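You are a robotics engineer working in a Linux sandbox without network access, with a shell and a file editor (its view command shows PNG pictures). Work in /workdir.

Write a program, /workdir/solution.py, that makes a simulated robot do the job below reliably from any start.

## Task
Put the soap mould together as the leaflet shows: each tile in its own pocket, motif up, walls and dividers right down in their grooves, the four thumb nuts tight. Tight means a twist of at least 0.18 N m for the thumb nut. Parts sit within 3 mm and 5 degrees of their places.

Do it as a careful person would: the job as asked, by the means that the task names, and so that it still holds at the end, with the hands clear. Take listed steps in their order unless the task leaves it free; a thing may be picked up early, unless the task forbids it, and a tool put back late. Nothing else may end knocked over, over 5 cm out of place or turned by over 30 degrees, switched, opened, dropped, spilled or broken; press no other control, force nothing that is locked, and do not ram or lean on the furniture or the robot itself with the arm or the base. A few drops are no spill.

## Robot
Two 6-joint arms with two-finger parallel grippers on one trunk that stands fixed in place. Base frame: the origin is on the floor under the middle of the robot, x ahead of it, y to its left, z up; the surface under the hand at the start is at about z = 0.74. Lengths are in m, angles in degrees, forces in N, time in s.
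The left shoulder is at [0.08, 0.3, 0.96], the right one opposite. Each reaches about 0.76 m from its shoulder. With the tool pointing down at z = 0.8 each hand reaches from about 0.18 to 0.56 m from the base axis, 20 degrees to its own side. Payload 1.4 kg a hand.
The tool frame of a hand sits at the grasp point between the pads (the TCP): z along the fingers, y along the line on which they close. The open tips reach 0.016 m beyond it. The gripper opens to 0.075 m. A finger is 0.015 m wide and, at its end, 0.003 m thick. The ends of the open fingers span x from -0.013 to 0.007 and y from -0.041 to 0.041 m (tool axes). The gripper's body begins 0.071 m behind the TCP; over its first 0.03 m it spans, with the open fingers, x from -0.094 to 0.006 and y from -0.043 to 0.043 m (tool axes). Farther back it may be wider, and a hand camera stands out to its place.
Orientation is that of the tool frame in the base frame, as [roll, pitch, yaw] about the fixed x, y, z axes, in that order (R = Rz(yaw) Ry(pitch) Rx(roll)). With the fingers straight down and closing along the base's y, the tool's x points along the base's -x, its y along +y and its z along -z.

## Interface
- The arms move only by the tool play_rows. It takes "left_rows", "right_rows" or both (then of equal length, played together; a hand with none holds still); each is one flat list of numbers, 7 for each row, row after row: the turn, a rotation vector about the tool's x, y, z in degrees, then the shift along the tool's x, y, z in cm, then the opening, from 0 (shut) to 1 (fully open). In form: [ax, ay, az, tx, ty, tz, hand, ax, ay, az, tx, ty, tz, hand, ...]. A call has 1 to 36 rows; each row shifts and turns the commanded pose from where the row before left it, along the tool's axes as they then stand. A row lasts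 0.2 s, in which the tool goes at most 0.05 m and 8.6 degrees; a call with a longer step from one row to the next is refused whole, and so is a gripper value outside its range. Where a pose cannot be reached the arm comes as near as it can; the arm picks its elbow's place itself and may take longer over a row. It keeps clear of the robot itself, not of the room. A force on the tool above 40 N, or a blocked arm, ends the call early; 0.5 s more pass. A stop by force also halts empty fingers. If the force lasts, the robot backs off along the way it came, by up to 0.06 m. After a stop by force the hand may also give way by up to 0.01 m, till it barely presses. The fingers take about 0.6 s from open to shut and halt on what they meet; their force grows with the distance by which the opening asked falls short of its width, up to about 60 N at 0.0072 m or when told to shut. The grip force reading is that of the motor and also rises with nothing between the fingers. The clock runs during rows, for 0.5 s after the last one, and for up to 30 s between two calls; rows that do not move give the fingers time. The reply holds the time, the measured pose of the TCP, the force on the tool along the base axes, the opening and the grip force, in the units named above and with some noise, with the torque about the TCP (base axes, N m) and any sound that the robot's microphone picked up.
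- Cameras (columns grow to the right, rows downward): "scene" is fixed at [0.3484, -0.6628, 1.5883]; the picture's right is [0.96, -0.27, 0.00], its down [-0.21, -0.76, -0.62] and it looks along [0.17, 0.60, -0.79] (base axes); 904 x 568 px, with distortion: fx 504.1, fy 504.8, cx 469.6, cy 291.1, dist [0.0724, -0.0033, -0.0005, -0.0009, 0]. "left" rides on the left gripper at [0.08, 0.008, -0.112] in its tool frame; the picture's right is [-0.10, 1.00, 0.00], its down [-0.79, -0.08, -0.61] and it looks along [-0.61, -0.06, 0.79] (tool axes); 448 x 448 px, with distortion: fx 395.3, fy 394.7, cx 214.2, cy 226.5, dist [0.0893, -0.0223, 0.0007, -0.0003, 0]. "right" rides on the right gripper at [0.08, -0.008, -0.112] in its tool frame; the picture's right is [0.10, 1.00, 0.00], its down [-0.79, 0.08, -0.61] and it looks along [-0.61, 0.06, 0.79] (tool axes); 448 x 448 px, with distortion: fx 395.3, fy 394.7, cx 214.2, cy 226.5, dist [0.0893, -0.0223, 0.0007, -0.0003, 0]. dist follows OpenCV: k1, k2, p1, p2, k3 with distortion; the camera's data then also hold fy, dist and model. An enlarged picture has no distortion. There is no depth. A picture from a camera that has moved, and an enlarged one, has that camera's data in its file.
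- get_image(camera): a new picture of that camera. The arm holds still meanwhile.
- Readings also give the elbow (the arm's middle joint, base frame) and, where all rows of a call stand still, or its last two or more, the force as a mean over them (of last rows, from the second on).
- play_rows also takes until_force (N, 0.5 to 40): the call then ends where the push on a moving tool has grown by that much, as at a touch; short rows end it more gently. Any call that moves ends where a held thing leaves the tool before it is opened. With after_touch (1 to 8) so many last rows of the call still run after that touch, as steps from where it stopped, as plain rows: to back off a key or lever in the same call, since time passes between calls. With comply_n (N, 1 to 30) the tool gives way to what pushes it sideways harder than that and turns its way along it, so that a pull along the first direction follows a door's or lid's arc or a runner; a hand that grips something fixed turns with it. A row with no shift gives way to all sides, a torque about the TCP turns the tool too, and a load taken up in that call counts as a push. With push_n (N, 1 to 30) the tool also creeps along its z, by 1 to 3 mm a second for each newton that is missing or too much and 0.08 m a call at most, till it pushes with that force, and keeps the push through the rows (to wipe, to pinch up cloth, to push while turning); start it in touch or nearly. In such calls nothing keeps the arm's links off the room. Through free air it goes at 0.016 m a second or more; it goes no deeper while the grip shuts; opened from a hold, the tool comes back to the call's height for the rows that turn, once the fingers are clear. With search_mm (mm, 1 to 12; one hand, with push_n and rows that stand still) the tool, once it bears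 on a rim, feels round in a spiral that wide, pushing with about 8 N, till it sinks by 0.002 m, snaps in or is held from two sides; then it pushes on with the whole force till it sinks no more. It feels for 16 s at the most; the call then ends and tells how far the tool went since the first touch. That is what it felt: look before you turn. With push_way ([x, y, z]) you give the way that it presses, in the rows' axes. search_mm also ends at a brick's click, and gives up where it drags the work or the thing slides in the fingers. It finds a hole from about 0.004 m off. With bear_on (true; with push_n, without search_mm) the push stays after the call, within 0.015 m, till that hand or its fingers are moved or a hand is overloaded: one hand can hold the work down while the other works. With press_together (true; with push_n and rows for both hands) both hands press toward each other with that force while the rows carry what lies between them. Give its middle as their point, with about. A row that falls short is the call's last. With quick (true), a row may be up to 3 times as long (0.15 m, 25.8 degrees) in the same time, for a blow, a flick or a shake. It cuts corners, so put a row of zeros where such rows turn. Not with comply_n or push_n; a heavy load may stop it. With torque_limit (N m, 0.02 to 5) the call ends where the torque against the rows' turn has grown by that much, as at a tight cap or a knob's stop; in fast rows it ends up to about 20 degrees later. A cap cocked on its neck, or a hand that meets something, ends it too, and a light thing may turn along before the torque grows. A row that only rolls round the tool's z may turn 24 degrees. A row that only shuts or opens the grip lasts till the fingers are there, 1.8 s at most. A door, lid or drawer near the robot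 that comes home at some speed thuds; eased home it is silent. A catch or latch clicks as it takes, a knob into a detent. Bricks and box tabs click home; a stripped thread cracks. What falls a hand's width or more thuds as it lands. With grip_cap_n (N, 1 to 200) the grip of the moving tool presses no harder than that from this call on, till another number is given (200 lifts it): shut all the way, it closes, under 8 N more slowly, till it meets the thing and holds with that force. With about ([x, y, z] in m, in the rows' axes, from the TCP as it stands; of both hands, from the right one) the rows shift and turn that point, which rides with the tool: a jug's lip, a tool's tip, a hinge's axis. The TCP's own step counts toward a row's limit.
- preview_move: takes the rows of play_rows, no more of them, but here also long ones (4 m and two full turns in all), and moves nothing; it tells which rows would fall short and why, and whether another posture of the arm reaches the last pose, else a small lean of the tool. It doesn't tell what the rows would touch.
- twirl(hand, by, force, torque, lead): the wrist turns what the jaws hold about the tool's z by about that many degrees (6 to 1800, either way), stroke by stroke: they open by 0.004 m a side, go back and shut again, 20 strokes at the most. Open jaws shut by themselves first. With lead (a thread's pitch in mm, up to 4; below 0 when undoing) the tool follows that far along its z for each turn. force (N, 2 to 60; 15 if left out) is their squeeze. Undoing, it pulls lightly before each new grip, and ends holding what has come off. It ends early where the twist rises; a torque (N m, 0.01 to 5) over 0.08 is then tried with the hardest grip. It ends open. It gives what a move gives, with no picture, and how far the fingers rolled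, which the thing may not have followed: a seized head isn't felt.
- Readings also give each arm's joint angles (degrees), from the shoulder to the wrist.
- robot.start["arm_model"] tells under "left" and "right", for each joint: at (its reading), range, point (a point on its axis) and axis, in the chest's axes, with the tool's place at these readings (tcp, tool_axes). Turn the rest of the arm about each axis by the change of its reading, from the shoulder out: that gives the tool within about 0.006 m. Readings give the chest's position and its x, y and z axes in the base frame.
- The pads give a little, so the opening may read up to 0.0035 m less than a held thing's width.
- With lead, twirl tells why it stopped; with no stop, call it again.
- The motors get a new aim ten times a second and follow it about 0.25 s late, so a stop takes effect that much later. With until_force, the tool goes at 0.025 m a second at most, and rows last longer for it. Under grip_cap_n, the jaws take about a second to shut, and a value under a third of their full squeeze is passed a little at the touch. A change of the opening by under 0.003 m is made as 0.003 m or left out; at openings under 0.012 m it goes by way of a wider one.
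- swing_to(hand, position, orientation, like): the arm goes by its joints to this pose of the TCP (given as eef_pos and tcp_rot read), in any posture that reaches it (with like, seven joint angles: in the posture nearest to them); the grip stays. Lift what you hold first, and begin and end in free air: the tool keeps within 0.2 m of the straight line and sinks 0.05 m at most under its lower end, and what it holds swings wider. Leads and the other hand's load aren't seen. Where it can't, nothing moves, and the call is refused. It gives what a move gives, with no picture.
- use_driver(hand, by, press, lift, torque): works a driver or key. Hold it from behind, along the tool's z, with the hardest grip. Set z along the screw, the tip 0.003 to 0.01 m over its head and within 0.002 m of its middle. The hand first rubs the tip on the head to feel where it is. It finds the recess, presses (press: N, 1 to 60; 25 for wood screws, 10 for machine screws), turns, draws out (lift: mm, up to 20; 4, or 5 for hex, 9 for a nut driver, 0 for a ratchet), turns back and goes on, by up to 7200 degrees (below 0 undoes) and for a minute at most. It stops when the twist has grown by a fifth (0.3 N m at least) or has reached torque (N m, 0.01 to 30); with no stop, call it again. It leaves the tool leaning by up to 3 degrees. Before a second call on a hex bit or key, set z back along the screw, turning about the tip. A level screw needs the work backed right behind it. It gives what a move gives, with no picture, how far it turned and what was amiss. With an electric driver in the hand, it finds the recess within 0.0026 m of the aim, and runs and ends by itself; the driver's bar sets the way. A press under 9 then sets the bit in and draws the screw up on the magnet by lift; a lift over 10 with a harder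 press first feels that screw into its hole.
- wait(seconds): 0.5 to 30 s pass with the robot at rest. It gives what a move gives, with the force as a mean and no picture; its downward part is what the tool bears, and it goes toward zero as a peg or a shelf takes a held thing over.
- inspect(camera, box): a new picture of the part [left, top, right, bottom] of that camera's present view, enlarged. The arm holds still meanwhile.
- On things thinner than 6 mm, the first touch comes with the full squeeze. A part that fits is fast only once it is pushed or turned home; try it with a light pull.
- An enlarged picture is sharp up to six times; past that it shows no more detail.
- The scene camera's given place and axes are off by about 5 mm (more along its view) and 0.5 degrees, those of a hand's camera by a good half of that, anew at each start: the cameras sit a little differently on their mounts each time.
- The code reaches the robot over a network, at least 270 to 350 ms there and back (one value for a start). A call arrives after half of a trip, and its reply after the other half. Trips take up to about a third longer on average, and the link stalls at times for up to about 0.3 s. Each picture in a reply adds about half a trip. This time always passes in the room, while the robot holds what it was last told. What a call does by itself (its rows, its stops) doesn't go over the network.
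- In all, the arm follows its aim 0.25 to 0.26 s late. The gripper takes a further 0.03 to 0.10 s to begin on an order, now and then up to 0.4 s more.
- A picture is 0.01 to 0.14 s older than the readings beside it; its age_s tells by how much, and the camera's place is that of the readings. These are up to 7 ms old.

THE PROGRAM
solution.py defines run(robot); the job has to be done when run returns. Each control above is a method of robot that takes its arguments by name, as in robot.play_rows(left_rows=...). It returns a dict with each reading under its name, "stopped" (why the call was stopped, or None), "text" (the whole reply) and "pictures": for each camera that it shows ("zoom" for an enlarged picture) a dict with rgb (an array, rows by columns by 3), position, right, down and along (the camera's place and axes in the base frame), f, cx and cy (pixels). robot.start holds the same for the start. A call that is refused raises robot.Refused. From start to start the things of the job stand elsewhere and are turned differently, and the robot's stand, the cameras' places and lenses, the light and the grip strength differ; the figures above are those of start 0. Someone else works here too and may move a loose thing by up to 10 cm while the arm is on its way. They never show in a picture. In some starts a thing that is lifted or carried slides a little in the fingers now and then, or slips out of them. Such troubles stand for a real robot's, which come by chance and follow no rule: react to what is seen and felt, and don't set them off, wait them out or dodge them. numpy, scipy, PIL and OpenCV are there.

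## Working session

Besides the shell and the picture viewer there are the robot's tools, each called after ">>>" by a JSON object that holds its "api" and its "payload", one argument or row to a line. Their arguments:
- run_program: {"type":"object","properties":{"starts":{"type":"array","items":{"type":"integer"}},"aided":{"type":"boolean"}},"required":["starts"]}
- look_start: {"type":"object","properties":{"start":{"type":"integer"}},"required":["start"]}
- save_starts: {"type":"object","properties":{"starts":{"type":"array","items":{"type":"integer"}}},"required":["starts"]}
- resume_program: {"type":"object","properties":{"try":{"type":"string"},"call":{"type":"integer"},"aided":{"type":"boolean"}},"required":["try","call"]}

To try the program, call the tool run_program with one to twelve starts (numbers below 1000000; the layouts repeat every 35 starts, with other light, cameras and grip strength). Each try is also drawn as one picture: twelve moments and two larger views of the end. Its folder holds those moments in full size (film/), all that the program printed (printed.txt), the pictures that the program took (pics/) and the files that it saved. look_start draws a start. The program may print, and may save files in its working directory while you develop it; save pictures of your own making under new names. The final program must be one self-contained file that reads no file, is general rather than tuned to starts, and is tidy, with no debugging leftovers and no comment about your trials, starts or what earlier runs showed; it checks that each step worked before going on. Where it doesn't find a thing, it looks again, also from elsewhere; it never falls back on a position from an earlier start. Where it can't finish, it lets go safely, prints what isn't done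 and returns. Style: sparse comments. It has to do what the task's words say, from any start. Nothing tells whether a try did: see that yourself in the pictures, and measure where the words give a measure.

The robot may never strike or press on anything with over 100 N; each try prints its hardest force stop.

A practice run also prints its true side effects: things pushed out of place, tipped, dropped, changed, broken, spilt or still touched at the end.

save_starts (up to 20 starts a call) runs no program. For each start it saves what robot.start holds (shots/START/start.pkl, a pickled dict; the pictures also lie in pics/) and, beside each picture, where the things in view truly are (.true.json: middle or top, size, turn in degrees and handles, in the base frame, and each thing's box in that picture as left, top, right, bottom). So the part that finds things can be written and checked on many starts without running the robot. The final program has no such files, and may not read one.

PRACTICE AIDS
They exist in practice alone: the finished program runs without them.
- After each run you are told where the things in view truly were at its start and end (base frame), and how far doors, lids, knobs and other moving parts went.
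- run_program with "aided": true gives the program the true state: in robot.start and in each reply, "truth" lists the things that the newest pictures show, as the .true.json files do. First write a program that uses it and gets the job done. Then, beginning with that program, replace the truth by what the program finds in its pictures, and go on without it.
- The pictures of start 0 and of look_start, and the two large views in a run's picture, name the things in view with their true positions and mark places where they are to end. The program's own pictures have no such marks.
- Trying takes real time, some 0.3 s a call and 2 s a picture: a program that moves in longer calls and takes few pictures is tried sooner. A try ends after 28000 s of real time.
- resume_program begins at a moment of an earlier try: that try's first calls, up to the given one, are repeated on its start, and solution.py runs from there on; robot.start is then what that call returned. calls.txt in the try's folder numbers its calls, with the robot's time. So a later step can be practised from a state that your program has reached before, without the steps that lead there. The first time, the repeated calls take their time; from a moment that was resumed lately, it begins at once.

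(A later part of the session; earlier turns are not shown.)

View /workdir/runs/060_start237/film.png

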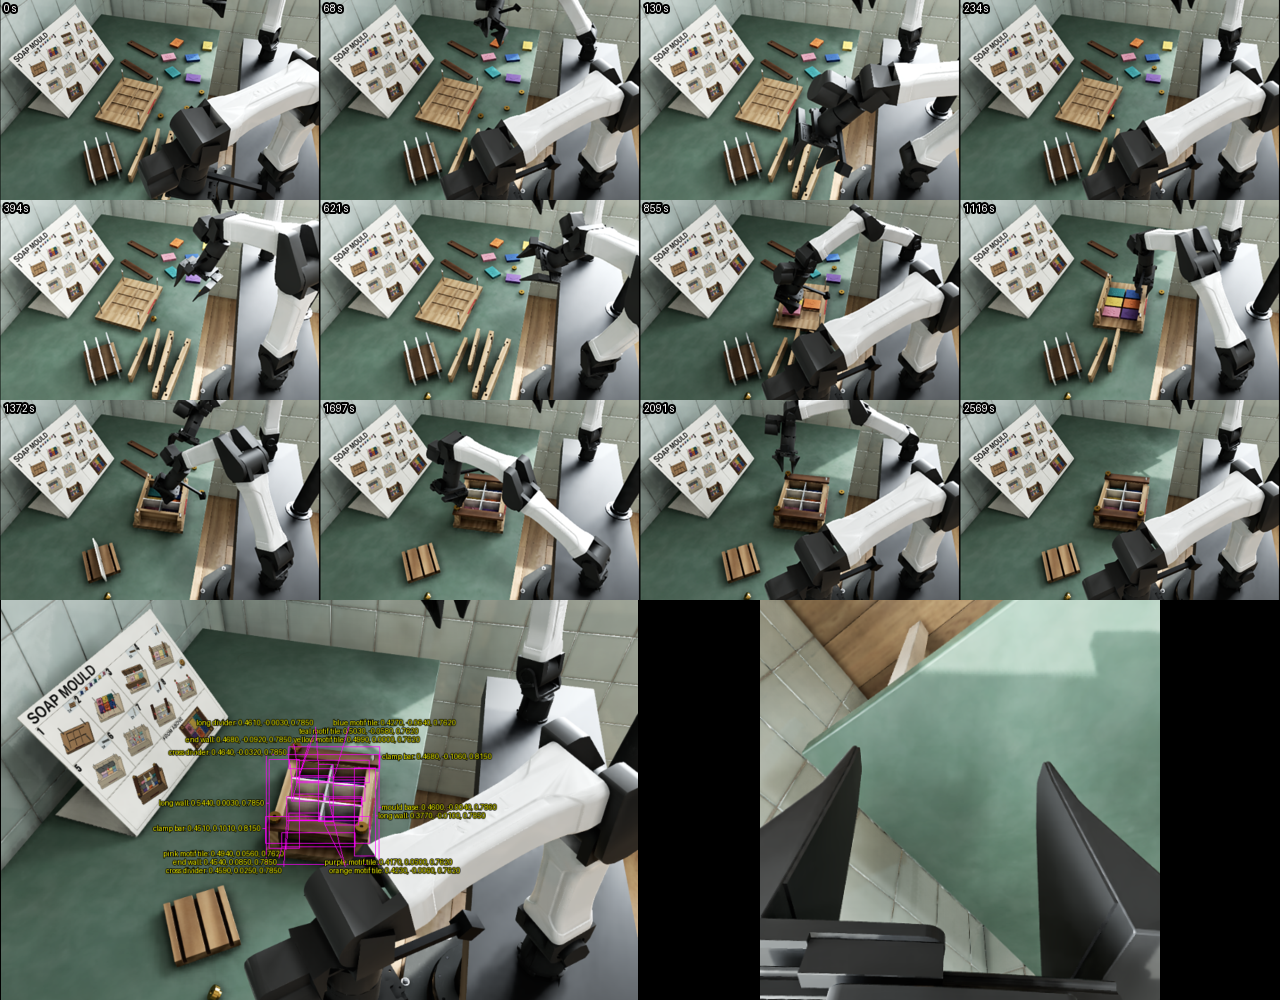

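```bash
cd /workdir && sed -n 512,528p runs/060_start237/printed.txt | cut -c1-260; ls runs/060_start237/fits | tail -12; sed -n 1,358p src/60_job.py
```

```text
[1155 2314s] > return_rack
[1155 2314s] > bring nut(0.525,0.427,0.745,97) slot nut
[1155 2314s] > draw_near nut(0.525,0.427,0.745,97)
[1155 2314s] > stand_up nut(0.525,0.427,0.745,97)
[1155 2314s] > pick left nut(0.525,0.427,0.745,97) cost 0.2 lean 0 tilt 58 at 0 open 42
[1157 2316s]  fit sight 0.58/132 rack 0.70/75 [ 0.8 -1.4  0.   0.   0.  -0.2]|nut 0.43/57 [-0.7  0.9 -1.   0.  -0.5 -0.5] [-0.7  0.4 -1.8 -0.  -0.  -0. ]
[1157 2316s] > lose nut(0.525,0.427,0.745,97)
[1157 2316s] !! in pick the nut is not where it was
Trouble: the nut is not where it was
[1157 2316s] > recover
[1158 2317s] > search
[1206 2400s]   found nut(0.459,-0.001,0.780,92) LOST []
[1206 2400s] > return_rack
[1206 2400s] > scrutinise nut(0.459,-0.001,0.780,92)
[1216 2413s] > bring nut(0.481,-0.002,0.779,-85) slot nut
[1216 2413s] > draw_near nut(0.481,-0.002,0.779,-85)
[1216 2415s] > stand_up nut(0.481,-0.002,0.779,-85)
1095_follow_nut.jpg
1099_follow_nut.jpg
1103_follow_nut.jpg
1107_follow_nut.jpg
1111_follow_nut.jpg
1115_follow_nut.jpg
1119_follow_nut.jpg
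1123_follow_nut.jpg
1127_follow_nut.jpg
1138_follow_nut.jpg
1149_follow_nut.jpg
1157_sight.jpg
# ---------------------------------------------------------------- what is known of the table, and how the hands look at it

def bump(point, width):
    return np.exp(-0.5 * ((CELLS[:, :2] - point[:2]) ** 2).sum(1) / width ** 2)


def resting(outwards):
    return np.array([-outwards, 10, 94, 76, 90, -2 * max(outwards - 40, 0)]) * DEG


class Lookout:
    def __init__(self, robot):
        self.rig = Rig(robot)
        self.steps = leaflet()
        self.slots = sum(self.steps, [])
        self.base, self.rack = Thing('base', np.eye(4)), Thing('rack', np.eye(4))
        self.parts = [Thing(slot.kind, np.eye(4), slot.name) for slot in self.slots]
        self.things = []
        self.alarm = self.outline = self.rack_home = self.arranged = None

    def around(self, *but):
        return [t for t in self.things if t not in but]

    def riders(self, thing):
        return [t for t in self.parts if t.parent is thing]

    def loose(self):
        return [t for t in self.parts if t in self.things and t.parent in (None, self.rack)]

    def lost(self):
        return [t for t in (self.base, self.rack, *self.parts) if t not in self.things and t.parent is None]

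    def due(self):
        return next((left for step in self.steps if (left := [slot for slot in step if not slot.done])), [])

    def lose(self, thing):
        for part in [thing] + self.riders(thing) * (thing is self.rack):
            part.attach(None)
            self.things = self.around(part, *self.riders(part) * (part is self.base))
        self.alarm = thing.world[:3, 3]

    def obstacles(self, arm):
        return self.around(arm.held) + self.rig.other(arm).body()

    def swing(self, arm, T, opening=None):
        goal = arm.solve(T) if np.ndim(T) == 2 else T
        if arm.ease(goal) < -6 * DEG:
            raise Trouble(f'the {arm.name} arm cannot reach there')
        if opening is not None and not arm.held:
            arm.asked = opening
        things = self.obstacles(arm)
        way = low_road(arm, goal, things, self.outline) if arm.held and arm.held.kind == 'nut' else []
        way += route(arm, way[-1] if way else arm.q, goal, things) or [goal]
        self.rig.follow({arm: self.rig.rows_through(arm, way, 0.028 if arm.held else 0.04)})
        arm.fix = np.eye(4)
        arm.take(arm.read)

    def park(self, arm, outwards=40):
        if abs(arm.q - resting(outwards)).max() > 5 * DEG:
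            self.swing(arm, resting(outwards))

    def use(self, arm):
        self.park(self.rig.other(arm))

    def find_mount(self, arm):
        """Finds how the camera sits on the hand from the open fingers in its picture."""
        self.rig.grip({arm: WIDEST})
        fingers = Thing('fingers', np.eye(4), parent=arm.tool)
        fit = Fit([View(self.rig.picture(arm.name), arm.camera)], [fingers], {arm.camera: spread(3, 0.25)}, spacing=3)
        if fit.search(count=6000).search(count=300).refine().support()[0] < 0.55:
            fit.undo()

    def spot_base(self):
        """Finds the base in the scene camera's picture, moving the arms if they hide it."""
        rig, best = self.rig, (0, None)
        wide = View(rig.robot.start['pictures']['scene'], rig.scene)
        uv = wide.project(grid((0.3, 0.8), (-0.25, 0.25), (TABLE, TABLE), step=0.5))
        half = min(max(np.ptp(uv, axis=0) / wide.size), 1) * wide.size / 2
        middle = np.clip(uv.mean(0), half, wide.size - half)
        arm, points = rig.arms[int(rig.scene.T[1, 3] < 0)], grid((0.32, 0.68), (-0.17, 0.17), (TABLE, TABLE), step=0.04)
        seen = lambda q: in_sight(rig.scene.T[:3, 3], points, arm.limbs(q) + hand_things(arm.truly(q), WIDEST)).mean()
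        self.use(arm)
        for outwards in sorted((40, 60, 80, 15, -10, -40), key=lambda a: abs(a - 40) / 400 - seen(resting(a))):
            self.park(arm, outwards)
            picture = rig.picture('scene', np.r_[middle - half, middle + half])
            view = View(picture, Node(camera_pose(picture)), rig.left.body() + rig.right.body(), spread((3, 3, 12), 0.3))
            value = find_base([view], self.base, [], []) * len(showing(view, surface(self.base), [])) / 24
            best = max(best, (value, self.base.T), key=lambda option: option[0])
            if value > 0.75:
                break
        if best[0] < 0.4:
            raise Trouble('the base is nowhere to be seen')
        self.base.T, self.things = best[1], [self.base]

    def calibrate(self, arm):
        """Learns where the hand truly is from pictures of the base, and gives those pictures."""
        self.use(arm)
        arm.forget()
        postures = overlooks(arm, apply(self.base.world, grid((-0.04, 0.04), (-0.04, 0.04), (0.02, 0.02), step=0.02)), (0.22, 0.44))[:150]
        views = []
        for _ in range(min(16, len(postures))):
            if len(views) < 2:
                worth = 0.1 * RNG.random(len(postures)) - (arm.truly(postures) @ arm.camera.T)[:, 2, 2]
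            else:
                worth = np.linalg.slogdet(arm.camera_doubt(postures))[1] - 0.3 * abs(postures - arm.q).max(1)
            self.swing(arm, postures[worth.argmax()], WIDEST)
            postures = np.delete(postures, worth.argmax(), 0)
            view = self.rig.look(arm).frozen()
            fit = Fit([view], [self.base], {view.camera: np.linalg.cholesky(arm.camera_doubt(arm.q))})
            support, points = fit.search(count=20000 if len(views) < 3 else 4000).search(count=300).refine().support()
            if support > 0.68 and points > 60:
                arm.learn(view.camera.T, fit.error(view.camera))
                views.append(view)
            if len(views) == 6:
                break
        if len(views) < 4:
            raise Trouble(f'the {arm.name} camera does not make out the base')
        return views

    def prepare(self):
        for arm in self.rig.arms:
            self.find_mount(arm)
        self.spot_base()
        for arm in self.rig.arms:
            views = self.calibrate(arm)
        orient(views, self.base, on_table(0.3, 0.1), [], 2)
        # A shift that both arms seem to have is mostly the scene camera's error about the base.
        common = lambda: np.mean([apply(arm.links[0], arm.foot) - arm.foot for arm in self.rig.arms], 0)[:2]
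        move = shift(*-0.9 * common())
        self.base.T = move @ self.base.T
        for arm in self.rig.arms:
            arm.fit_flaws(move)
        DECK.T = shift(*common(), TABLE)
        self.search()
        self.outline, self.rack_home = border(self.things), self.rack.T if self.rack in self.things else None

    def scan(self, wanted, count):
        """Pictures from the free hands of the cells that are most wanted; lowers the want for those seen."""
        pool, rows = [], []
        for arm in [arm for arm in self.rig.arms if not arm.held]:
            weight = wanted * np.clip(0.6 + 5 * arm.side * CELLS[:, 1], 0.01, 1)
            postures = overlooks(arm, RNG.choice(CELLS, 500, p=weight / weight.sum()), (0.25, 0.5))[:400]
            pool += [(arm, q, C[:3, 3]) for q, C in zip(postures, arm.truly(postures) @ arm.camera.T)]
            rows.append(coverage(arm.truly(postures) @ arm.camera.T))
        seen, eyes, chosen, views = np.vstack(rows), np.array([eye for *_, eye in pool]), [], []
        for _ in range(count if pool else 0):
            best = (seen @ wanted).argmax()
            chosen.append(pool[best])
            wanted *= 1 - 0.7 * seen[best]
            seen[np.linalg.norm(eyes - eyes[best], axis=1) < 0.06] *= 0.5
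        for arm, q, _ in sorted(chosen, key=lambda c: (c[0].side, c[1][0])):
            self.use(arm)
            self.swing(arm, q, WIDEST)
            views.append(self.rig.look(arm).frozen())
        return views

    def review(self, views):
        """Gives up the things that these views should show and do not; tells whether there were any."""
        count = len(self.things)
        for thing in [t for t in self.things if t.parent is None]:
            others = self.around(thing, *self.riders(thing))
            clear = [v for v in views if len(showing(v, surface(thing), others)) >= 18 and gap(v.camera.world, thing.world)[0] < 0.62]
            if clear and thing in self.things:
                before = thing.T
                value = examine(clear, thing, sliding(thing, 3, 2), others, self.riders(thing))
                if value < {'base': 0.44, 'rack': 0.5, 'nut': 0.56}.get(thing.kind, 0.62):
                    thing.T = before
                    if value < 0.4 or thing.kind != 'nut' or shade(clear, surface(thing), 'nut', others) < 0.25:
                        self.lose(thing)
        return len(self.things) < count

    def identify(self, tile, views):
        """Shares out the colours that are not yet in the mould among the tiles, by what each has shown so far."""
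        tile.tint = tile.tint + tint(views, tile, self.things)
        tiles = [t for t in self.parts if t.kind == 'tile' and t.parent is not self.base]
        votes = [dict(zip(HUES, np.log(np.full(len(HUES), 30) + t.tint * (t in self.things)))) for t in tiles]
        orders = itertools.permutations(t.name for t in tiles)
        for t, name in zip(tiles, max(orders, key=lambda order: sum(vote[name] for vote, name in zip(votes, order)))):
            t.name = name

    def recognise(self, views, fallen, least):
        """Looks for the lost things in these views; gives the places of those that fewer than the least number show."""
        base, rack, doubtful = self.base, self.rack, []
        dividers = lambda: [t for t in self.lost() if 'divider' in t.kind]
        if base in self.lost() and find_base(views, base, self.riders(base), self.things) > (0.5 if self.riders(base) else 0.68):
            self.things += [base] + self.riders(base)
        if rack in self.lost():
            self.things += find_rack(views, rack, dividers(), self.things, int(fallen))
        for y in RACK_SLOTS if fallen and rack in self.things else ():
            for part in dividers():
                self.things += [part] * find_at(views, part, rack.world @ shift(y=y, z=0.006), 1.5 * SLOT_PLAY, self.things)
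        for slot in [slot for slot in self.due() if fallen and not slot.part and base in self.things]:
            for part in [t for t in self.lost() if t.name == slot.name][:1]:
                self.things += [part] * find_at(views, part, base.world @ slot.poses[0], spread((1, 1, 3), 0.7), self.things)
        wanted = [t for t in self.lost() if t not in (base, rack, *dividers() * (least > 1 and rack in self.lost()))]
        for thing in detect(views, wanted, self.things, fallen):
            if self.outline is not None and overhang(self.outline, (0, 0), np.array([planar(thing.world)[0]]), 0) > 0.13:
                continue
            if sum(len(showing(v, surface(thing), self.things)) >= 8 for v in views) < least:
                doubtful.append(thing.world[:3, 3])
            else:
                self.things.append(thing)
                thing.fallen = fallen
                if thing.kind == 'tile':
                    thing.tint = 0
                    self.identify(thing, views)
        for part in self.loose():
            if 'divider' in part.kind and part.world[2, 2] > 0.98 and rack in self.things and gap(part.world, rack.world)[0] < 0.06:
                part.attach(rack)
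        return doubtful

    def search(self):
        """Looks over the table, first round the spot where something happened, till everything is found."""
        spot, views = self.alarm, []
        wanted = np.ones(len(CELLS)) if spot is None else bump(spot, 0.08)
        for turn_, count in enumerate((12, 3, 3, 4, 4) if spot is None else (3, 3, 4, 6, 6)):
            views = (views + self.scan(wanted, count))[-20:]
            doubtful = self.recognise(views, spot is not None or turn_ > 2, 2 if turn_ < 3 else 1)
            if spot is not None and self.review(views[-count:]):
                doubtful = self.recognise(views, True, 2 if turn_ < 3 else 1)
            self.alarm = None
            if not self.lost():
                return
            near_deck = bump(np.array([0.26, 0]), 0.13) * any(t.kind == 'nut' for t in self.lost())
            wanted = wanted / wanted.max() * (1 + 4 * near_deck) + sum(bump(point, 0.05) for point in doubtful)
            wanted += 0 if spot is None else 0.5 * bump(self.lost()[0].world[:3, 3], 0.12 + 0.1 * turn_)

    def close_views(self, part, count=3):
        """Enlarged pictures of a small part from different sides."""
        points, others, pool, views = surface(part), self.around(part), [], []
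        for arm in self.rig.arms:
            postures = overlooks(arm, points, (0.22, 0.42))[:150]
            pool += [(arm, q, C[:3, 3]) for q, C in zip(postures, arm.truly(postures) @ arm.camera.T)]
        ways = np.array([eye - points.mean(0) for *_, eye in pool]).reshape(-1, 3)
        worth = [in_sight(eye, points - UP * 0.008, others).mean() for *_, eye in pool] - 2 * np.linalg.norm(ways, axis=1) - 0.7 * unit(ways)[:, 2]
        for _ in range(count if pool else 0):
            i = worth.argmax()
            arm, q, _ = pool[i]
            worth += 0.2 * np.array([a is arm for a, *_ in pool]) - 0.5 * np.exp(-4 * ((unit(ways) - unit(ways[i])) ** 2).sum(1))
            self.use(arm)
            self.swing(arm, q, WIDEST)
            whole = self.rig.look(arm)
            half = min(whole.f[0] * 0.07 / np.linalg.norm(ways[i]), 200)
            middle = np.clip(whole.project(points.mean(0)), half, whole.size - half)
            views.append(self.rig.look(arm, np.r_[middle - half, middle + half]).frozen())
        return views

    def scrutinise(self, nut):
        """Finds out which way up a nut has fallen."""
        nut.fallen = False
        if tumble(self.close_views(nut), nut, self.around(nut), True) < 0.42:
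            self.lose(nut)
            raise Trouble('the nut is not where it seemed to be')

    def sight(self, arm, thing, reach=5):
        """Fits a thing and its neighbours to a new picture from this hand."""
        F, size = stance(thing)
        near = [t for t in self.things if t.parent is None]
        near = [t for t, room in zip(near, gaps(size, np.array([planar(F)[0]]), planar(F)[1], near)) if room < 0.07]
        main = thing.chain()[-1]
        priors = {t: sliding(t, reach, 0.6 * reach) if t is main else sliding(t, 3, 1.5) for t in near}
        priors.update({t: SLOT_PLAY for t in self.riders(self.rack) if self.rack in near})
        priors[arm.tool] = spread(1.5, 0.3)
        view = self.rig.look(arm)
        fit = Fit([view], near + [r for t in near for r in self.riders(t)], priors, self.things)
        fit.search([main, arm.tool], [main] + self.riders(main))
        for t in priors:
            if t not in (main, arm.tool):
                fit.search([t], [t] + self.riders(t), 500)
        fit.refine()
        if reach > 2 and thing is main and shift_along([view], thing, self.things):
            return self.sight(arm, thing, 2)
        support, points = fit.support(thing, *self.riders(thing) * (thing is self.base))
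        gone = [t for t in near if fit.support(t, *self.riders(t))[0] < 0.25 and len(showing(view, surface(t), self.around(t))) > 15
                and shade([view], surface(t), t.kind, self.around(t)) < 0.15]
        glaring = 'divider' in thing.kind and shade([view], surface(thing), thing.kind, self.around(thing)) > 0.35
        gone += [thing] * int(support < (0.3 if glaring else 0.45 if thing.kind == 'nut' else 0.55) or points < 12)
        if gone:
            fit.undo()
            for t in gone:
                self.lose(t)
            raise Trouble(f'the {gone[-1].name} is not where it was')
        arm.keep_fix()
        if thing.kind == 'tile':
            self.identify(thing, [view])
        elif turn_round(view, thing, self.things):
            raise Trouble(f'the {thing.name} lies the other way round')

    def observe(self, arm, goal, part):
        """Brings this hand's camera to where it sees the ends of the part go into their places."""
        length, _, height = part.shape.size
        entry = ENTRY[part.kind]
        points = apply(goal, grid((-length / 2, length / 2), (0, 0), (max(entry, height) + 0.002, entry + height), step=length / 6))
        postures, ways = viewpoints(arm, points.mean(0), (max(0.2, 0.06 + 0.85 * length), 0.55), (15, 62), 7000)
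        cameras = arm.truly(postures) @ arm.camera.T
        facing = abs(ways @ goal[:3, 1]) if part.kind != 'nut' else np.hypot(*ways.T[:2])
        worth = facing - 0.8 * np.linalg.norm(cameras[:, :3, 3] - points.mean(0), axis=1) - 0.05 * abs(postures - arm.q).max(1)
        worth[arm.truly(postures)[:, 0, 3] > 0.62] = -np.inf
        things, cloud, best = self.obstacles(arm), hand_points(WIDEST), (-np.inf, None)
        hand = self.rig.other(arm).body()
        things += [Thing(t.kind, raised(t.world, rise)) for rise in (0.03, -entry - 0.012) for t in hand]
        for i in np.argsort(-worth[:900]):
            if worth[i] <= best[0]:
                break
            X = apply(inverse(cameras[i]), points)
            uv = X[:, :2] / X[:, 2:]
            seen = (abs(uv[:, 0]) < 0.5) & (uv[:, 1] > -0.54) & (uv[:, 1] < 0.1) & in_sight(cameras[i, :3, 3], points, hand)
            value = worth[i] + 2 * (seen.mean() - 1)
            if value > best[0] and clearance(arm.truly(postures[i]), cloud, things, 0.03) >= 0.025:
                if all(apart(arm.limbs(q)[1:], things[-len(hand):] + hand) > 0.03 for q in np.linspace(postures[i], arm.q, 4)[:3]):
                    best = value, postures[i]
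        if best[1] is not None:
            self.swing(arm, best[1], WIDEST)
        return best[1] is not None

    def watch(self, arms, part, doubt, mould=True):
        """Fits a part in the hand or just let go, and the mould under it, to new pictures from these hands, and gives those."""
        views = [self.rig.look(arm) for arm in arms]
        mould = [self.base] + [t for t in self.riders(self.base) if t is not part] if mould else []
        held, size = part.parent is arms[0].tool, part.shape.size
        tilts = np.minimum(0.004 / np.maximum(size[1::-1], 0.02) / DEG, 5) * (1 if size[2] < size[1] else (0.05, 1.5))
        for k in (doubt, 3, 2):
            before = part.T
            if k == 2 and not shift_along(views, part, self.things):
                break
            astray = k > 1 and bool(mould)
            tools = [arm.tool for arm in arms if mould or arm is not arms[0]]
            priors = {t: on_table(0.35 * doubt, 0.1 * doubt) for t in mould if t.kind != 'tile'}
            priors.update({tool: spread(10, 0.6) if astray else spread(1.5 * doubt, 0.3 * doubt) for tool in tools})
            priors.update({self.base: on_table(3 * k, 1.2 * k)} if mould else {})
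            priors[part] = pinched(part, k * k + k) if held else spread((1, 1, 3), (*tilts, 0.5))
            fit = Fit(views, [part] + mould, priors, self.things, spacing=4)
            if mould:
                fit.search([self.base] + tools * (not astray), mould, 4000)
            for tool in tools * astray:
                fit.search([tool], mould, 20000).search([tool], mould, 300)
            fit.search([part] + tools * (not mould), [part], 3000).refine()
            support, points = fit.support(part)
            part_seen = support >= (0.33 if part.kind == 'nut' else 0.48) or points < 15
            mould_seen = not mould or all(support >= 0.47 or points < 60 for support, points in (fit.support(*mould, view=v) for v in views))
            if part_seen and mould_seen:
                for arm in arms:
                    arm.keep_fix()
                if held and part.kind == 'tile':
                    self.identify(part, views)
                return views
            fit.undo()
            part.T = before
        missing = part if mould_seen else self.base
        if missing is self.base or not held:
            self.lose(missing)
        raise Trouble(f'the {missing.name} is not where it should be')


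def pinched(part, k):
    """A prior for a part that may have slid and turned between the pads."""
    return np.kron(np.eye(2), part.T[:3, :3].T) * spread((2 * k, 0.3, 1.3 * k), (0.2, 2 * k, 0.2))
```

```bash
cd /workdir && cat src/50_find.py
```

```text
# ---------------------------------------------------------------- finding things anywhere on the table

# Logarithms of red and of blue over green.
WOOD, DARK_WOOD, WHITE = [(0.11, -0.22)], [(0.32, -0.3)], [(0, -0.02)]
COLOURS = {'base': WOOD, 'long wall': WOOD, 'end wall': WOOD, 'long divider': WHITE, 'cross divider': WHITE,
           'bar': DARK_WOOD, 'rack': DARK_WOOD, 'nut': [(0.24, -0.76)], 'stripe': [(0.75, 0)],
           'tile': [(0.21, 0.07), (0.2, 0.39), (-0.34, 0.25), (-0.74, 0.02), (0.03, -0.45), (0.37, -0.53)]}
SLOT_PLAY = spread((3, 0.7, 0), (3, 0, 0))
HUES = {'pink': -15, 'orange': 29, 'yellow': 56, 'teal': 179, 'blue': 208, 'purple': 265}


def likeness(rgb, kind):
    """How well pixels match the colour of a kind of thing, paler or deeper as the light may make it."""
    tone, palest, match = np.log(rgb + np.float32(8)), np.interp(rgb.max(-1), (200, 255), (0.75, 0.45)), 0
    chroma = tone[..., ::2] - tone[..., 1:2]
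    for wanted in np.array(COLOURS[kind], np.float32):
        depth = np.clip(chroma @ wanted / (wanted @ wanted), palest, 1.5)
        miss = ((chroma - depth[..., None] * wanted) ** 2).sum(-1) / (0.2 if kind == 'nut' else 0.1) ** 2
        match = np.maximum(match, 1 / (1 + miss) ** 2)
    return np.where(rgb.min(-1) > 225, np.maximum(match, 0.4), match) * (rgb.max(-1) > 35)


def brass(view):
    """The middles of the patches that have the nuts' colour."""
    _, _, stats, middles = cv2.connectedComponentsWithStats((likeness(cv2.blur(view.rgb, (3, 3)), 'nut') > 0.3) * view.free)
    return middles[1:][stats[1:, 4] > 20]


class Face:
    """The outline of a part's face and points inside it, in the frame at its middle."""

    def __init__(self, kind, a, b):
        if kind == 'nut':
            self.outline = np.array([(a / 2 * np.cos(k), b / 2 * np.sin(k)) for k in np.arange(21) * np.pi / 10])
        else:
            ring = rectangle(a, b)
            self.outline = np.vstack([np.linspace(p, q, int(np.hypot(*np.subtract(p, q)) ** 0.5 * 30) + 2)[:-1]
                                      for p, q in zip(ring, ring[1:] + ring[:1])] + ring[:1])
        self.kind, self.inner = kind, self.outline[::2] * (0.94 if kind == 'base' else 0.65)

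    def rate(self, view, frames, blur=2.0):
        """How much of the outline and colour the picture shows at each of these frames, and the share of it that is in view."""
        placed = lambda points: points @ np.swapaxes(frames[:, :3, :2], 1, 2) + frames[:, None, :3, 3]
        edge, share = view.trace(placed(self.outline), blur)
        uv = view.project(placed(self.inner))
        seen = view.inside(uv)
        colour = (likeness(view.rgb[view.nearest(uv)], self.kind) * seen).sum(1) / np.maximum(seen.sum(1), 1)
        return np.array([edge * colour, share]) * (((view.camera.world - frames)[:, :3, 3] * frames[:, :3, 2]).sum(1) > 0)


class Rest(Face):
    """A way in which a part can lie level, by the turn that takes it there and its height over the table."""

    def __init__(self, kind, angles=(0, 0, 0), height=0.0):
        R, size = turn(np.array(angles) * DEG), SHAPES[kind].size
        self.size = abs(R) @ size
        self.top = TABLE + height + self.size[2]
        self.T = pose(R, -UP * self.size[2] / 2 - R[:, 2] * size[2] / 2)
        super().__init__(kind, *self.size[:2])

    def guesses(self, view):
        """Frames of the top face that would explain something in the picture."""
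        if self.kind == 'nut':
            spots = (view.on_plane(brass(view), self.top - 0.002)[:, None] + grid(*[(-0.004, 0.004)] * 2, step=0.002)).reshape(-1, 2) @ (1, 1j)
            ways = 1 + 0 * spots
        else:
            ends = view.on_plane(np.vstack([view.lines, view.lines[:, ::-1]]), self.top) @ (1, 1j)
            length, rows = abs(ends[:, 1] - ends[:, 0]), []
            for (a, b), across in ((self.size[:2], 1), (self.size[1::-1], 1j)):
                k = (length > 0.2 * a) & (length < a + 0.008) & (a > 0.03)
                along = (ends[k, 1] - ends[k, 0]) / length[k]
                rows += [(ends[k, 0] + along * complex(a, side * b) / 2, along * across) for side in (1, -1)]
            spots, ways = np.concatenate(rows, 1)
        k = (spots.real > 0.17) & (np.hypot(spots.real - 0.06, abs(spots.imag) - 0.3) < 0.88)
        level = lambda z, height: np.c_[z.real, z.imag, height + 0 * z.real]
        return frames_of(level(ways[k], 0), level(1j * ways[k], 0), level(spots[k], self.top))


def frames_of(x, y, origins):
    frames = np.tile(np.eye(4), (len(x), 1, 1))
    frames[:, :3] = np.stack([x, y, np.cross(x, y), origins], -1)
    return frames


def likeliest(found, count):
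    """The best of these rated poses that are not much alike; at most three along one line."""
    best, ends = [], np.array([(0.07, 0, 0.02, 1), (-0.07, 0, 0.02, 1)]).T
    for value, T in found:
        if value < 0.08 or len(best) == count:
            break
        offsets = [(inverse(other) @ T @ ends)[:3] - UP[:, None] * 0.02 for other in best]
        in_line = [abs(off[0].mean()) for off in offsets if abs(off[1:]).max() < 0.008 and abs(off[0].mean()) < 0.1]
        if len(in_line) < 3 and min(in_line, default=1) > 0.008:
            best.append(T)
    return best


def rating(views, face, frames, blur=2.0):
    value, share = sum((face.rate(view, frames, blur) for view in views), np.zeros((2, len(frames))))
    return value / (share + 0.7)


def candidates(views, rests, count):
    """The likeliest poses of a thing that lies level."""
    found = []
    for rest in rests:
        frames = [np.zeros((0, 4, 4))]
        for view in views:
            guesses = rest.guesses(view)
            value, share = rest.rate(view, guesses)
            frames.append(guesses[np.argsort(-value / (share + 0.3))[:60]])
        frames = np.vstack(frames)
        found += zip(rating(views, rest, frames), frames @ rest.T)
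    return likeliest(sorted(found, key=lambda option: -option[0]), count)


def room_at(points, things):
    return np.min([box_distance(apply(inverse(t.world), points), t.shape.boxes) for t in [DECK, *things]], 0)


def edges_in_space(views, kind, known):
    """The ends of straight edges that border on a kind's colour in two views and belong to nothing known; the clearest first."""
    fans, edges, longest = [], [np.zeros((0, 2, 3))], SHAPES[kind].size[0]
    for view in views:
        middle, way = view.lines.mean(1), view.lines[:, 1] - view.lines[:, 0]
        beside = view.nearest(np.array([middle + side * unit(way)[:, ::-1] * (3, -3) for side in (1, -1)]))
        lines = view.lines[(likeness(view.rgb[beside], kind).max(0) > 0.25) & (np.hypot(*way.T) > 0.3 * longest * view.f[0] / 0.5)]
        fans.append((view.camera.world[:3, 3], view.rays(lines)))
    for (eye, rays), (other_eye, other_rays) in itertools.permutations(fans, 2):
        normals = np.cross(other_rays[:, 0], other_rays[:, 1])
        ends = eye + rays[:, None] * (normals @ (other_eye - eye) / (rays @ normals.T + 1e-12)).swapaxes(1, 2)[..., None]
        sides = (np.cross(other_rays, (ends.mean(2) - other_eye)[:, :, None]) * normals[:, None]).sum(-1)
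        length = np.linalg.norm(ends[:, :, 1] - ends[:, :, 0], axis=-1)
        good = (sides[..., 0] > 0) & (sides[..., 1] < 0) & (length > 0.3 * longest) & (length < longest + 0.008)
        edges.append(ends[good & (abs(ends[..., 2] - TABLE - 0.065) < 0.068).all(-1)])
    edges = np.vstack(edges)
    chains = np.linspace(edges[:, 0], edges[:, 1], 9, axis=1)
    value, share = np.sum([view.trace(chains, 2.0) for view in views], 0)
    order = np.argsort(-value / (share + 0.7) * np.linalg.norm(edges[:, 1] - edges[:, 0], axis=1) ** 0.5)
    order = order[np.sort(np.unique(np.round(edges[order].reshape(-1, 6) / 0.006), axis=0, return_index=True)[1])][:1500]
    return edges[order[room_at(chains[order, ::4].reshape(-1, 3), known).reshape(-1, 3).max(1) > 0.003]]


def tilted_candidates(views, kind, known, count):
    """The likeliest poses of a part that may lean on other things, found by swinging its broad face about each edge."""
    size, rolls, found = SHAPES[kind].size, np.arange(0, 360, 6) * DEG, []
    wide = 1 + int(size[2] > size[1])
    face, into = Face(kind, size[0], size[wide]), shift(z=-size[3 - wide] / 2) @ pose(turn((np.pi / 2 * (wide - 1), 0, 0))) @ shift(z=-size[2] / 2)
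    for ends in edges_in_space(views, kind, known)[:60]:
        along = unit(ends[1] - ends[0])
        level = unit(np.cross(UP, along))
        across = np.outer(np.cos(rolls), level) + np.outer(np.sin(rolls), np.cross(along, level))
        frames = np.vstack([frames_of(along + 0 * across, side * across, middle + across * size[wide] / 2) for side in (1, -1)
                            for middle in (ends[0] + along * size[0] / 2, ends[1] - along * size[0] / 2)])
        frames = frames[(frames[:, 2, 2] > -0.2) & (frames[:, 2, 3] > TABLE)]
        found += sorted(zip(rating(views, face, frames, 4.0), frames @ into), key=lambda option: -option[0])[:4]
    found.sort(key=lambda option: -option[0])
    poses = likeliest((option for option in found if not any(overlap(Thing(kind, option[1]), t, 0.3) for t in known)), count)
    return [T if T[2, 2] > 0 else flipped(Thing(kind, T), 0) for T in poses]


def brass_spots(views, known, count):
    """Poses on the table or on other things at which the views show most of the nuts' colour."""
    spots = np.vstack([np.c_[view.on_plane(middles, z + 0.011), np.full(len(middles), z)]
                       for view in views for middles in [brass(view)] for z in TABLE + np.arange(0, 0.085, 0.004)])
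    spots = spots[((spots[:, 2] == TABLE) | (room_at(spots - UP * 0.003, known) < 0)) & (room_at(spots + UP * 0.01, known) > 0.006)]
    ball, best = np.vstack([np.eye(3), -np.eye(3)]) * 0.005 + UP * 0.011, []
    for value, spot in sorted(((shade(views, spot + ball, 'nut', known), spot) for spot in spots), key=lambda option: -option[0]):
        if value > 0.2 and len(best) < count and all(gap(T, shift(*spot))[0] > 0.02 for T in best):
            best.append(shift(*spot))
    return best


def sliding(thing, mm, degrees):
    """A prior for a thing that may have slid and turned; one that lies on others may also have tilted."""
    loose = 0.0 if lay_flat(thing) else 0.6
    s = spread((mm, mm, loose * mm), (loose * degrees, loose * degrees, degrees))
    return (np.kron(np.eye(2), thing.world[:3, :3].T) * s)[:, s > 0]


def grounded(thing):
    F = stance(thing)[0]
    return F[2, 3] < TABLE + 0.003 and F[2, 2] > 0.997


def lay_flat(thing):
    """Puts a thing that is all but on the table right on it, and tells whether it is."""
    F = stance(thing)[0]
    if grounded(thing):
        thing.T = flat(*F[:2, 3], TABLE, yaw_of(F)) @ inverse(F) @ thing.T
    return grounded(thing)


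def inner_points(thing):
    middle = thing.shape.hull[0].mean(1)
    return apply(thing.world, middle + (PART_POINTS[thing.kind][:, :3] - middle) * np.maximum(1 - 0.008 / thing.shape.size, 0))


def overlap(a, b, share=0.06):
    return gap(a.world, b.world)[0] < 0.3 and (box_distance(apply(inverse(b.world), inner_points(a)), b.shape.boxes) < 0.001).mean() > share


def possible(thing, others):
    """Whether a thing could lie like that: on the table or on another, but neither in it nor right over its like."""
    if any(overlap(thing, t) or t.kind == thing.kind and abs(planar(t.world)[0] - planar(thing.world)[0]) < 0.015 for t in others):
        return False
    return grounded(thing) or clearance(raised(thing.world, -0.005), PART_POINTS[thing.kind], others, table=False) < 0


def surface(thing):
    """A ring of points on whichever face is uppermost."""
    W, size, k = thing.world, thing.shape.size, np.arange(24) * np.pi / 12
    if thing.kind == 'nut' and not upright(thing):
        return apply(W, NUT_HEAD + 0.007 * np.c_[np.cos(k), np.sin(k), 0 * k])
    axis = abs(W[2, :3]).argmax()
    ring = np.roll(np.c_[np.full(24, 0.5 * np.sign(W[2, axis])), 0.35 * np.cos(k), 0.35 * np.sin(k)], axis, 1)
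    return apply(W, ring * size + UP * size[2] / 2) + UP * 0.0005


def showing(view, points, things):
    uv = view.project(points)
    return uv[view.inside(uv) & in_sight(view.camera.world[:3, 3], points, [*things, *view.screens])]


def colours_at(views, points, things):
    pixels = [view.rgb[view.nearest(showing(view, points, things))] for view in views]
    return np.vstack([np.zeros((0, 3))] + pixels)


def shade(views, points, kind, things=()):
    """How well the points match a kind's colour where the views show them."""
    return np.r_[0, likeness(colours_at(views, points, things), kind)].mean()


def tint(views, tile, things):
    """The votes of a tile's pixels for each of the hues. The sides count too, since glare may wash out the top."""
    half, rgb = tile.shape.size / 2, [np.zeros((0, 3))]
    for axis, side in itertools.product(range(3), (1, -1)):
        face = grid(*[(side * (h + 0.0005),) * 2 if a == axis else (0.005 - h, h - 0.005) for a, h in enumerate(half)], step=0.007)
        face = apply(tile.world, face + UP * half[2])
        facing = [view for view in views if unit(view.camera.world[:3, 3] - face[0]) @ tile.world[:3, axis] * side > 0.25]
        rgb.append(colours_at(facing, face, things))
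    rgb = np.vstack(rgb)
    chroma = rgb @ np.exp(2j * np.pi / 3 * np.arange(3))
    weight = abs(chroma) * np.where(rgb.max(1) < 245, 1, 0.03) * (1 - likeness(rgb, 'base'))
    return weight @ np.exp(-0.5 * (wrap(np.angle(chroma)[:, None] - np.radians(list(HUES.values()))) / (14 * DEG)) ** 2)


def best_views(views, thing, count=4):
    points = surface(thing)
    worth = [len(showing(v, points, [])) * v.f[0] / np.linalg.norm(v.camera.world[:3, 3] - points.mean(0)) for v in views]
    return [views[i] for i in np.argsort(worth)[::-1][:count] if worth[i] > 0]


def coloured(views, thing, others):
    """Whether the views show a thing's colour on it; only by that does a tile differ from an empty pocket."""
    own, wood = (shade(best_views(views, thing), surface(thing), kind, others) for kind in (thing.kind, 'base'))
    return own > 0.25 and (thing.kind != 'tile' or grounded(thing) or own > wood + 0.1)


def examine(views, thing, prior, others, riders=(), closely=True):
    """Fits a thing to the views that show it best, each of which may be a little off, and tells how well they bear it out."""
    views = best_views(views, thing)
    cameras = {view.camera: view.doubt for view in views}
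    play = {t: SLOT_PLAY for t in riders if closely and thing.kind == 'rack'}
    fit = Fit(views, [thing, *riders], {thing: prior, **cameras, **play}, others, spacing=4)
    fit.search([thing, *cameras] if len(views) == 1 else [thing], count=800)
    for node in [*cameras, *play] if closely else ():
        fit.search([node], count=300)
    support, points = fit.refine((4.0, 3.0, 2.0, 1.5)).support()
    for camera in cameras:
        camera.T = fit.start[camera]
    return support * points / (points + 3)


def shift_along(views, thing, others):
    """Moves a long part along itself to where its ends and notches match best."""
    start, steps, scores = thing.T, np.arange(-5, 5)[:, None], {}
    for middle in np.arange(-100, 101, 10) if thing.shape.size[0] > 0.15 > thing.shape.size[1] else ():
        thing.T = start @ shift(middle * MM)
        edges = [Edges(view, [thing], others, 4) for view in views]
        values = sum(e.locate({thing: np.eye(6, 1) * MM}).score(steps, 2.0) for e in edges if len(e.owner)) + 0 * steps[:, 0]
        scores.update(zip(middle + steps[:, 0], values))
    best = max(scores, key=lambda d: scores[d] * (1.08 if abs(d) < 5 else 1), default=0)
    thing.T = start @ shift(best * MM * (abs(best) >= 5))
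    return abs(best) >= 5


def flipped(thing, axis):
    return thing.T @ about(UP * thing.shape.size[2] / 2, np.eye(3)[axis] * np.pi)


def orient(views, thing, prior, others, axis):
    """Like examine, but also tries the thing the other way round."""
    options = []
    for T in (thing.T, flipped(thing, axis)):
        thing.T = T
        value = examine(views, thing, prior, others)
        stripe = apply(thing.world, grid((-0.04, 0.04), (-0.098, -0.096), (0.0201, 0.0201), step=0.004))
        options.append((value + (shade(views, stripe, 'stripe', others) if thing.kind == 'base' else 0), value, thing.T))
    _, value, thing.T = max(options, key=lambda option: option[0])
    return value


def markings(view, part, others):
    """How much a view speaks for the grooves and slots that a part should show as it lies."""
    fit, half = Fit([view], [part], {}, others, spacing=2).refine(()), part.shape.size / 2
    for e in fit.edges:
        e.weight = e.weight * ((abs(e.local - UP * half[2]) < half - 0.0005).sum(1) > 1)
    support, points = fit.support()
    return (support - 0.35) * points


def turn_round(view, part, others):
    """Turns a fallen wall or divider round if a view of its broad face shows that it lies the other way; tells whether it does."""
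    before = part.T
    if part.fallen and part.shape.size[2] > 0.03 and abs(unit(view.camera.world[:3, 3] - part.world[:3, 3]) @ part.world[:3, 1]) > 0.5:
        value = markings(view, part, others)
        part.T = flipped(part, 2 if 'wall' in part.kind and upright(part) else 0)
        if markings(view, part, others) < value + 3.5:
            part.T = before
    return part.T is not before


def tumble(views, nut, others, closely=False):
    """Like examine, but tries a nut in all the ways in which it can lie."""
    F, options = stance(nut)[0], []
    for incline, yaw in [(0, 0), (180, 0), *itertools.product((48, 90), range(0, 360, 30))]:
        nut.T = F @ flat(0, 0, 0, yaw * DEG) @ nut_rest(incline * DEG)
        options.append((examine(views, nut, sliding(nut, 2.5, 8 if incline % 180 else 1), others, closely=closely), nut.T))
    value, nut.T = max(options, key=lambda option: option[0])
    return value


def find_base(views, base, riders, known):
    """Moves the base to its likeliest place, and tells how well the views bear that out."""
    before, poses, options = base.T, candidates(views, [Rest('base')], 6), []
    if riders:
        walls = candidates(views, [Rest('long wall', height=PLATE * MM)], 4)
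        poses += [before] + [T @ shift(y=side * STUDS[0][1] * MM, z=-PLATE * MM) for T in walls for side in (1, -1)]
    for T in poses:
        base.T = T @ flat(0, 0, 0, np.pi * (T[:3, 0] @ before[:3, 0] < 0))
        options.append((examine(views, base, on_table(3, 2), known, riders, False), base.T))
    value, base.T = max(options, key=lambda option: option[0], default=(0, before))
    if riders:
        return examine(views, base, on_table(1.5, 1), known, riders)
    return orient(views, base, on_table(1.5, 1), known, 2) if value > 0.4 else 0


def find_rack(views, rack, dividers, known, missing):
    """Finds the rack with these dividers in it, of which so many may be missing; gives what it found."""
    def trial(T, order, slots, closely):
        rack.T = T
        riders = [Thing(t.kind, shift(y=y, z=0.006), parent=rack) for t, y in zip(order, slots)]
        return examine(views, rack, on_table((6, 2), 1.5), known, riders, closely), rack.T, slots, zip(order, riders)

    top, edges = Rest('rack'), [Rest(kind, height=0.006) for kind in ('cross divider', 'long divider')]
    places = [shift(y=y, z=0.006) for y in RACK_SLOTS]
    poses = candidates(views, [top], 12) + [T @ inverse(place) for T in candidates(views, edges, 40) for place in places]
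    poses = np.array([T for T in poses if not any(overlap(Thing('rack', T), t) for t in [DECK, *known])]).reshape(-1, 4, 4)
    worth = rating(views, top, poses @ inverse(top.T)) * (3 - len(dividers) / 2)
    worth += sum(rating(views, edges[0], poses @ place @ inverse(edges[0].T)) for place in places) * bool(dividers)
    poses = likeliest(sorted(zip(worth, poses), key=lambda option: -option[0]), 14)
    fillings = [slots for count in range(len(dividers) + 1)[-1 - missing:] for slots in itertools.combinations(RACK_SLOTS, count)]
    options = [trial(T, dividers, slots, False) for T in poses for slots in fillings]
    if not options:
        return []
    _, T, slots, _ = max(options, key=lambda option: option[0])
    orders = {tuple(t.kind for t in order): order for order in itertools.permutations(dividers, len(slots))}
    value, rack.T, _, riders = max((trial(T, order, slots, True) for order in orders.values()), key=lambda option: option[0])
    found, riders = [rack] if value > 0.65 - 0.07 * missing else [], dict(riders)
    for divider, rider in riders.items() if found else ():
        if not missing:
            divider.T = rider.world
        if not missing or find_at(views, divider, rider.world, SLOT_PLAY, known + [rack] + [t for t in riders.values() if t is not rider]):
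            found.append(divider)
    return found


def find_at(views, part, T, prior, known):
    """Moves a part to about this pose if the views show it there, and tells whether they do."""
    trial = Thing(part.kind, T)
    value = examine(views, trial, prior, known)
    found = bool(value > 0.64 and coloured(views, trial, known) and possible(trial, known))
    part.T = trial.T if found else part.T
    return found


def detect(views, wanted, known, fallen=False):
    """Moves the wanted things to where the views show them, and gives those that they do show."""
    found, before = [], {t: t.T for t in wanted}
    for kind in dict.fromkeys(t.kind for t in wanted):
        group, options, rolled = [t for t in wanted if t.kind == kind], [], fallen and kind == 'nut'
        if rolled:
            poses = brass_spots(views, known + found, len(group) + 2)
        else:
            poses = candidates(views, [Rest(kind, (angle, 0, 0)) for angle in (0, 90)[:1 + fallen]], len(group) * (3 + 2 * fallen) + 3)
            poses += tilted_candidates(views, kind, known + found, 3 * len(group) + 3) if fallen else []
        for T in poses:
            trial = Thing(kind, T)
            if rolled or not any(overlap(trial, t, 0.3) for t in known + found):
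                prior = sliding(trial, 3 + fallen, 2 + fallen)
                value = tumble(views, trial, known + found) if rolled else examine(views, trial, prior, known + found, closely=False)
                if coloured(views, trial, known + found):
                    options.append((value + 0.05 * grounded(trial), trial))
        for value, trial in sorted(options, key=lambda option: -option[0]):
            if value > 0.5 - 0.08 * rolled and group and possible(trial, known + found):
                found.append(min(group, key=lambda t: gap(t.T, trial.T)[0]))
                group.remove(found[-1])
                found[-1].T = trial.T
    for thing in list(found):
        others, prior = [t for t in known + found if t is not thing], sliding(thing, 1.5, 1)
        shift_along(best_views(views, thing), thing, others)
        axis = 2 if 'wall' in thing.kind else 0 if fallen and 'divider' in thing.kind else None
        value = examine(views, thing, prior, others) if axis is None else orient(views, thing, prior, others, axis)
        lay_flat(thing)
        if value < (0.56 - 0.08 * fallen if thing.kind == 'nut' else 0.66) or not possible(thing, others):
            found.remove(thing)
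            thing.T = before[thing]
        elif 'wall' in thing.kind and not upright(thing) and thing.T[:3, 0] @ before[thing][:3, 0] < 0:
            thing.T = flipped(thing, 1)
    return found
```

```bash
cd /workdir && cat dev/near.py; cat dev/replay.py; cat dev/ck.py; grep -n -E '^\[[0-9]+ [0-9]+s\] (>|!!|STOPPED|  found)|Trouble|thud' runs/060_start237/printed.txt | cut -c1-170 | head -40
```

```text
# near.py run start x y z from to [n] : crops of the hand pictures around a point (from/to = call numbers)
import sys,glob,json,cv2,numpy as np,os
sys.path.insert(0,'/workdir/dev'); from sheet import sheet
run,start=sys.argv[1:3]; p=np.array(list(map(float,sys.argv[3:6]))); a,b=map(int,sys.argv[6:8]); n=int(sys.argv[8]) if len(sys.argv)>8 else 8
R=float(os.environ.get('R',0.05)); out=[]; d=f'/workdir/runs/{run}_start{start}/'
calls=[int(l.split()[0]) for l in open(d+'calls.txt') if 'get_image' in l or 'inspect' in l]
files=sorted(glob.glob(d+'pics/*.json'),key=lambda f:int(f.split('/')[-1].split('_')[0]))[3:]
for k,f in zip(calls[len(calls)-len(files):] if len(files)<len(calls) else calls,files):
    if not a<=k<=b: continue
    j=json.load(open(f)); d=p-np.array(j['position']); z=d@j['along']
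    if z<0.05: continue
    u,v=j['cx']+j['f']*(d@j['right'])/z,j['cy']+j['f']*(d@j['down'])/z
    if 40<u<408 and 40<v<330: out.append((z,k,f,u,v,j['f']*R/z))
ims=[]
for z,k,f,u,v,r in sorted(sorted(out)[:n],key=lambda o:o[1]):
    i=cv2.getRectSubPix(cv2.imread(f[:-5]+'.png'),(int(2*r),int(2*r)),(u,v)); i=cv2.resize(i,(300,300),interpolation=cv2.INTER_CUBIC); cv2.putText(i,str(k)+f[:-5].split('_')[-1][0],(4,14),0,.45,(0,255,255)); ims.append(i)
sheet(ims,'/workdir/pics/s.png',4,300)
from ck import *
import re,functools
@functools.lru_cache(4)
def pictures(d):
    calls=[int(l.split()[0]) for l in open(d+'/calls.txt') if 'get_image' in l or 'inspect' in l]
    return dict(zip(calls,sorted(glob.glob(d+'/pics/*.png'),key=lambda f:int(f.split('/')[-1].split('_')[0]))[3:]))
@functools.lru_cache(4)
def mount(start,cam):
    st=pickle.load(open(f'/workdir/shots/{start%35}/start.pkl','rb'))
    r,pi,y=np.array(st[cam+'_tcp_rot'])*DEG; T0=pose(turn((0,0,y))@turn((0,pi,0))@turn((r,0,0)),st[cam+'_eef_pos'])
    return inverse(T0)@camera_pose(st['pictures'][cam])
def stage(job,d,calls):
    """Puts the arms where these calls' pictures were taken, and serves those pictures."""
    got={}
    for n in calls:
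        f=pictures(d)[n]; cam=f[:-4].split('_')[-1]; p=json.load(open(f[:-3]+'json')); p['rgb']=cv2.imread(f)[...,::-1].copy(); got[cam]=p
        arm=getattr(job.rig,cam); read=camera_pose(p)@inverse(mount(int(d.split('start')[1]),cam)); arm.q=arm.backward(read)
        arm.fix=np.eye(4); arm.take(arm.forward(arm.q)); arm.opening=arm.width if arm.held else WIDEST
    job.rig.picture=lambda cam,box=None: got[cam]
    return [getattr(job.rig,c) for c in got]
def first_watches(d):
    L=open(d+'/printed.txt').read().split('\n')
    for i,l in enumerate(L):
        m=re.match(r'\[(\d+) \d+s\] > place (\w+) slot ([\w ]+) \(',l)
        if m:
            for l2 in L[i+1:i+6]:
                if '!!' in l2: break
                w=re.match(r'\[(\d+) \d+s\]  fit watch ([\d.]+)',l2)
                if w:
                    n=int(w[1]); yield int(m[1]),m[3],[c for c in (n-1,n) if c in pictures(d)],float(w[2]); break
from core import *
exec(open('/workdir/dev/debug.py').read().replace('Fit.refine=refine','').replace('Rig.play=play',''))
def ck(run,start,n): return restore(f'/workdir/runs/{run}_start{start}/ck/{n}.pkl',None)
def xy(T): return '(%.3f,%.3f,%.3f,%.0f)'%(T[0,3],T[1,3],T[2,3],yaw_of(T)/DEG)
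2:[128 139s] > recover
3:[128 139s] > arrange
4:[128 140s] > draw_near nut(0.481,0.074,0.752,126)
5:[128 141s] > slide left nut(0.481,0.074,0.752,126) (-0.006,0.028,0.005,-0) (-0.033,0.003,0.000,0) 
12:[136 149s] > lose nut(0.446,0.076,0.752,126)
13:[136 149s] !! in slide the nut is not where it was
14:Trouble: the nut is not where it was
15:[136 149s] > recover
16:[137 150s] > search
19:[153 186s]   found nut(0.472,0.074,0.745,143) LOST []
20:[153 186s] > arrange
21:[153 186s] > pick left nut(0.472,0.074,0.745,143) cost 2.9 lean 0 tilt 73 at 0 open 30
24:[164 197s] > put_down left (0.524,0.429,0.745,97)
26:[170 211s] > lose nut(0.525,0.429,0.745,97)
27:[170 211s] > search
28:[203 274s]   found nut(0.521,-0.109,0.772,165) LOST []
29:[203 274s] > drag_base (0.430,-0.012,0.740,-83)
32:[207 282s] > lose nut(0.521,-0.109,0.772,165)
33:[207 282s] !! in drag_base the nut is not where it was
34:Trouble: the nut is not where it was
35:[207 282s] > recover
36:[209 283s] > search
37:[263 394s]   found LOST ['nut']
38:[263 394s] > arrange
39:[263 395s] > drag_base (0.449,-0.002,0.740,-84)
45:[274 413s] > pick right yellow(0.335,-0.486,0.740,94) cost 1.9 lean 0 tilt 15 at 3 open 68
48:[284 422s] > place right slot yellow (0.000,0.038,0.015,-90)
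59:[301 446s] > pick right orange(0.502,-0.473,0.740,73) cost 1.6 lean 0 tilt 5 at 1 open 68
62:[312 455s] > place right slot orange (0.000,-0.038,0.015,-90)
71:[326 475s] > pick right pink(0.516,-0.339,0.740,-150) cost 2.8 lean 0 tilt 25 at 6 open 68
74:[336 483s] > place right slot pink (-0.057,0.038,0.015,-90)
83:[350 504s] > pick right purple(0.363,-0.208,0.740,-176) cost 1.7 lean 0 tilt 5 at 1 open 68
86:[361 514s] > place right slot purple (-0.057,-0.038,0.015,-90)
97:[378 536s] > pick right blue(0.396,-0.365,0.740,-157) cost 1.6 lean 0 tilt 5 at 1 open 68
99:[386 544s] > place right slot blue (0.057,-0.038,0.015,-90)
108:[400 562s] > draw_near teal(0.469,-0.226,0.740,140)
109:[400 562s] > pick right teal(0.469,-0.226,0.740,140) cost 5.9 lean 0 tilt 15 at 19 open 68
112:[410 570s] > place right slot teal (0.057,0.038,0.015,-90)
123:[427 591s] > pick left long wall(0.329,0.292,0.740,-98) cost 4.0 lean 0 tilt 35 at 22 open 36
126:[438 602s] > place left slot long wall (0.000,0.084,0.020,180)
```

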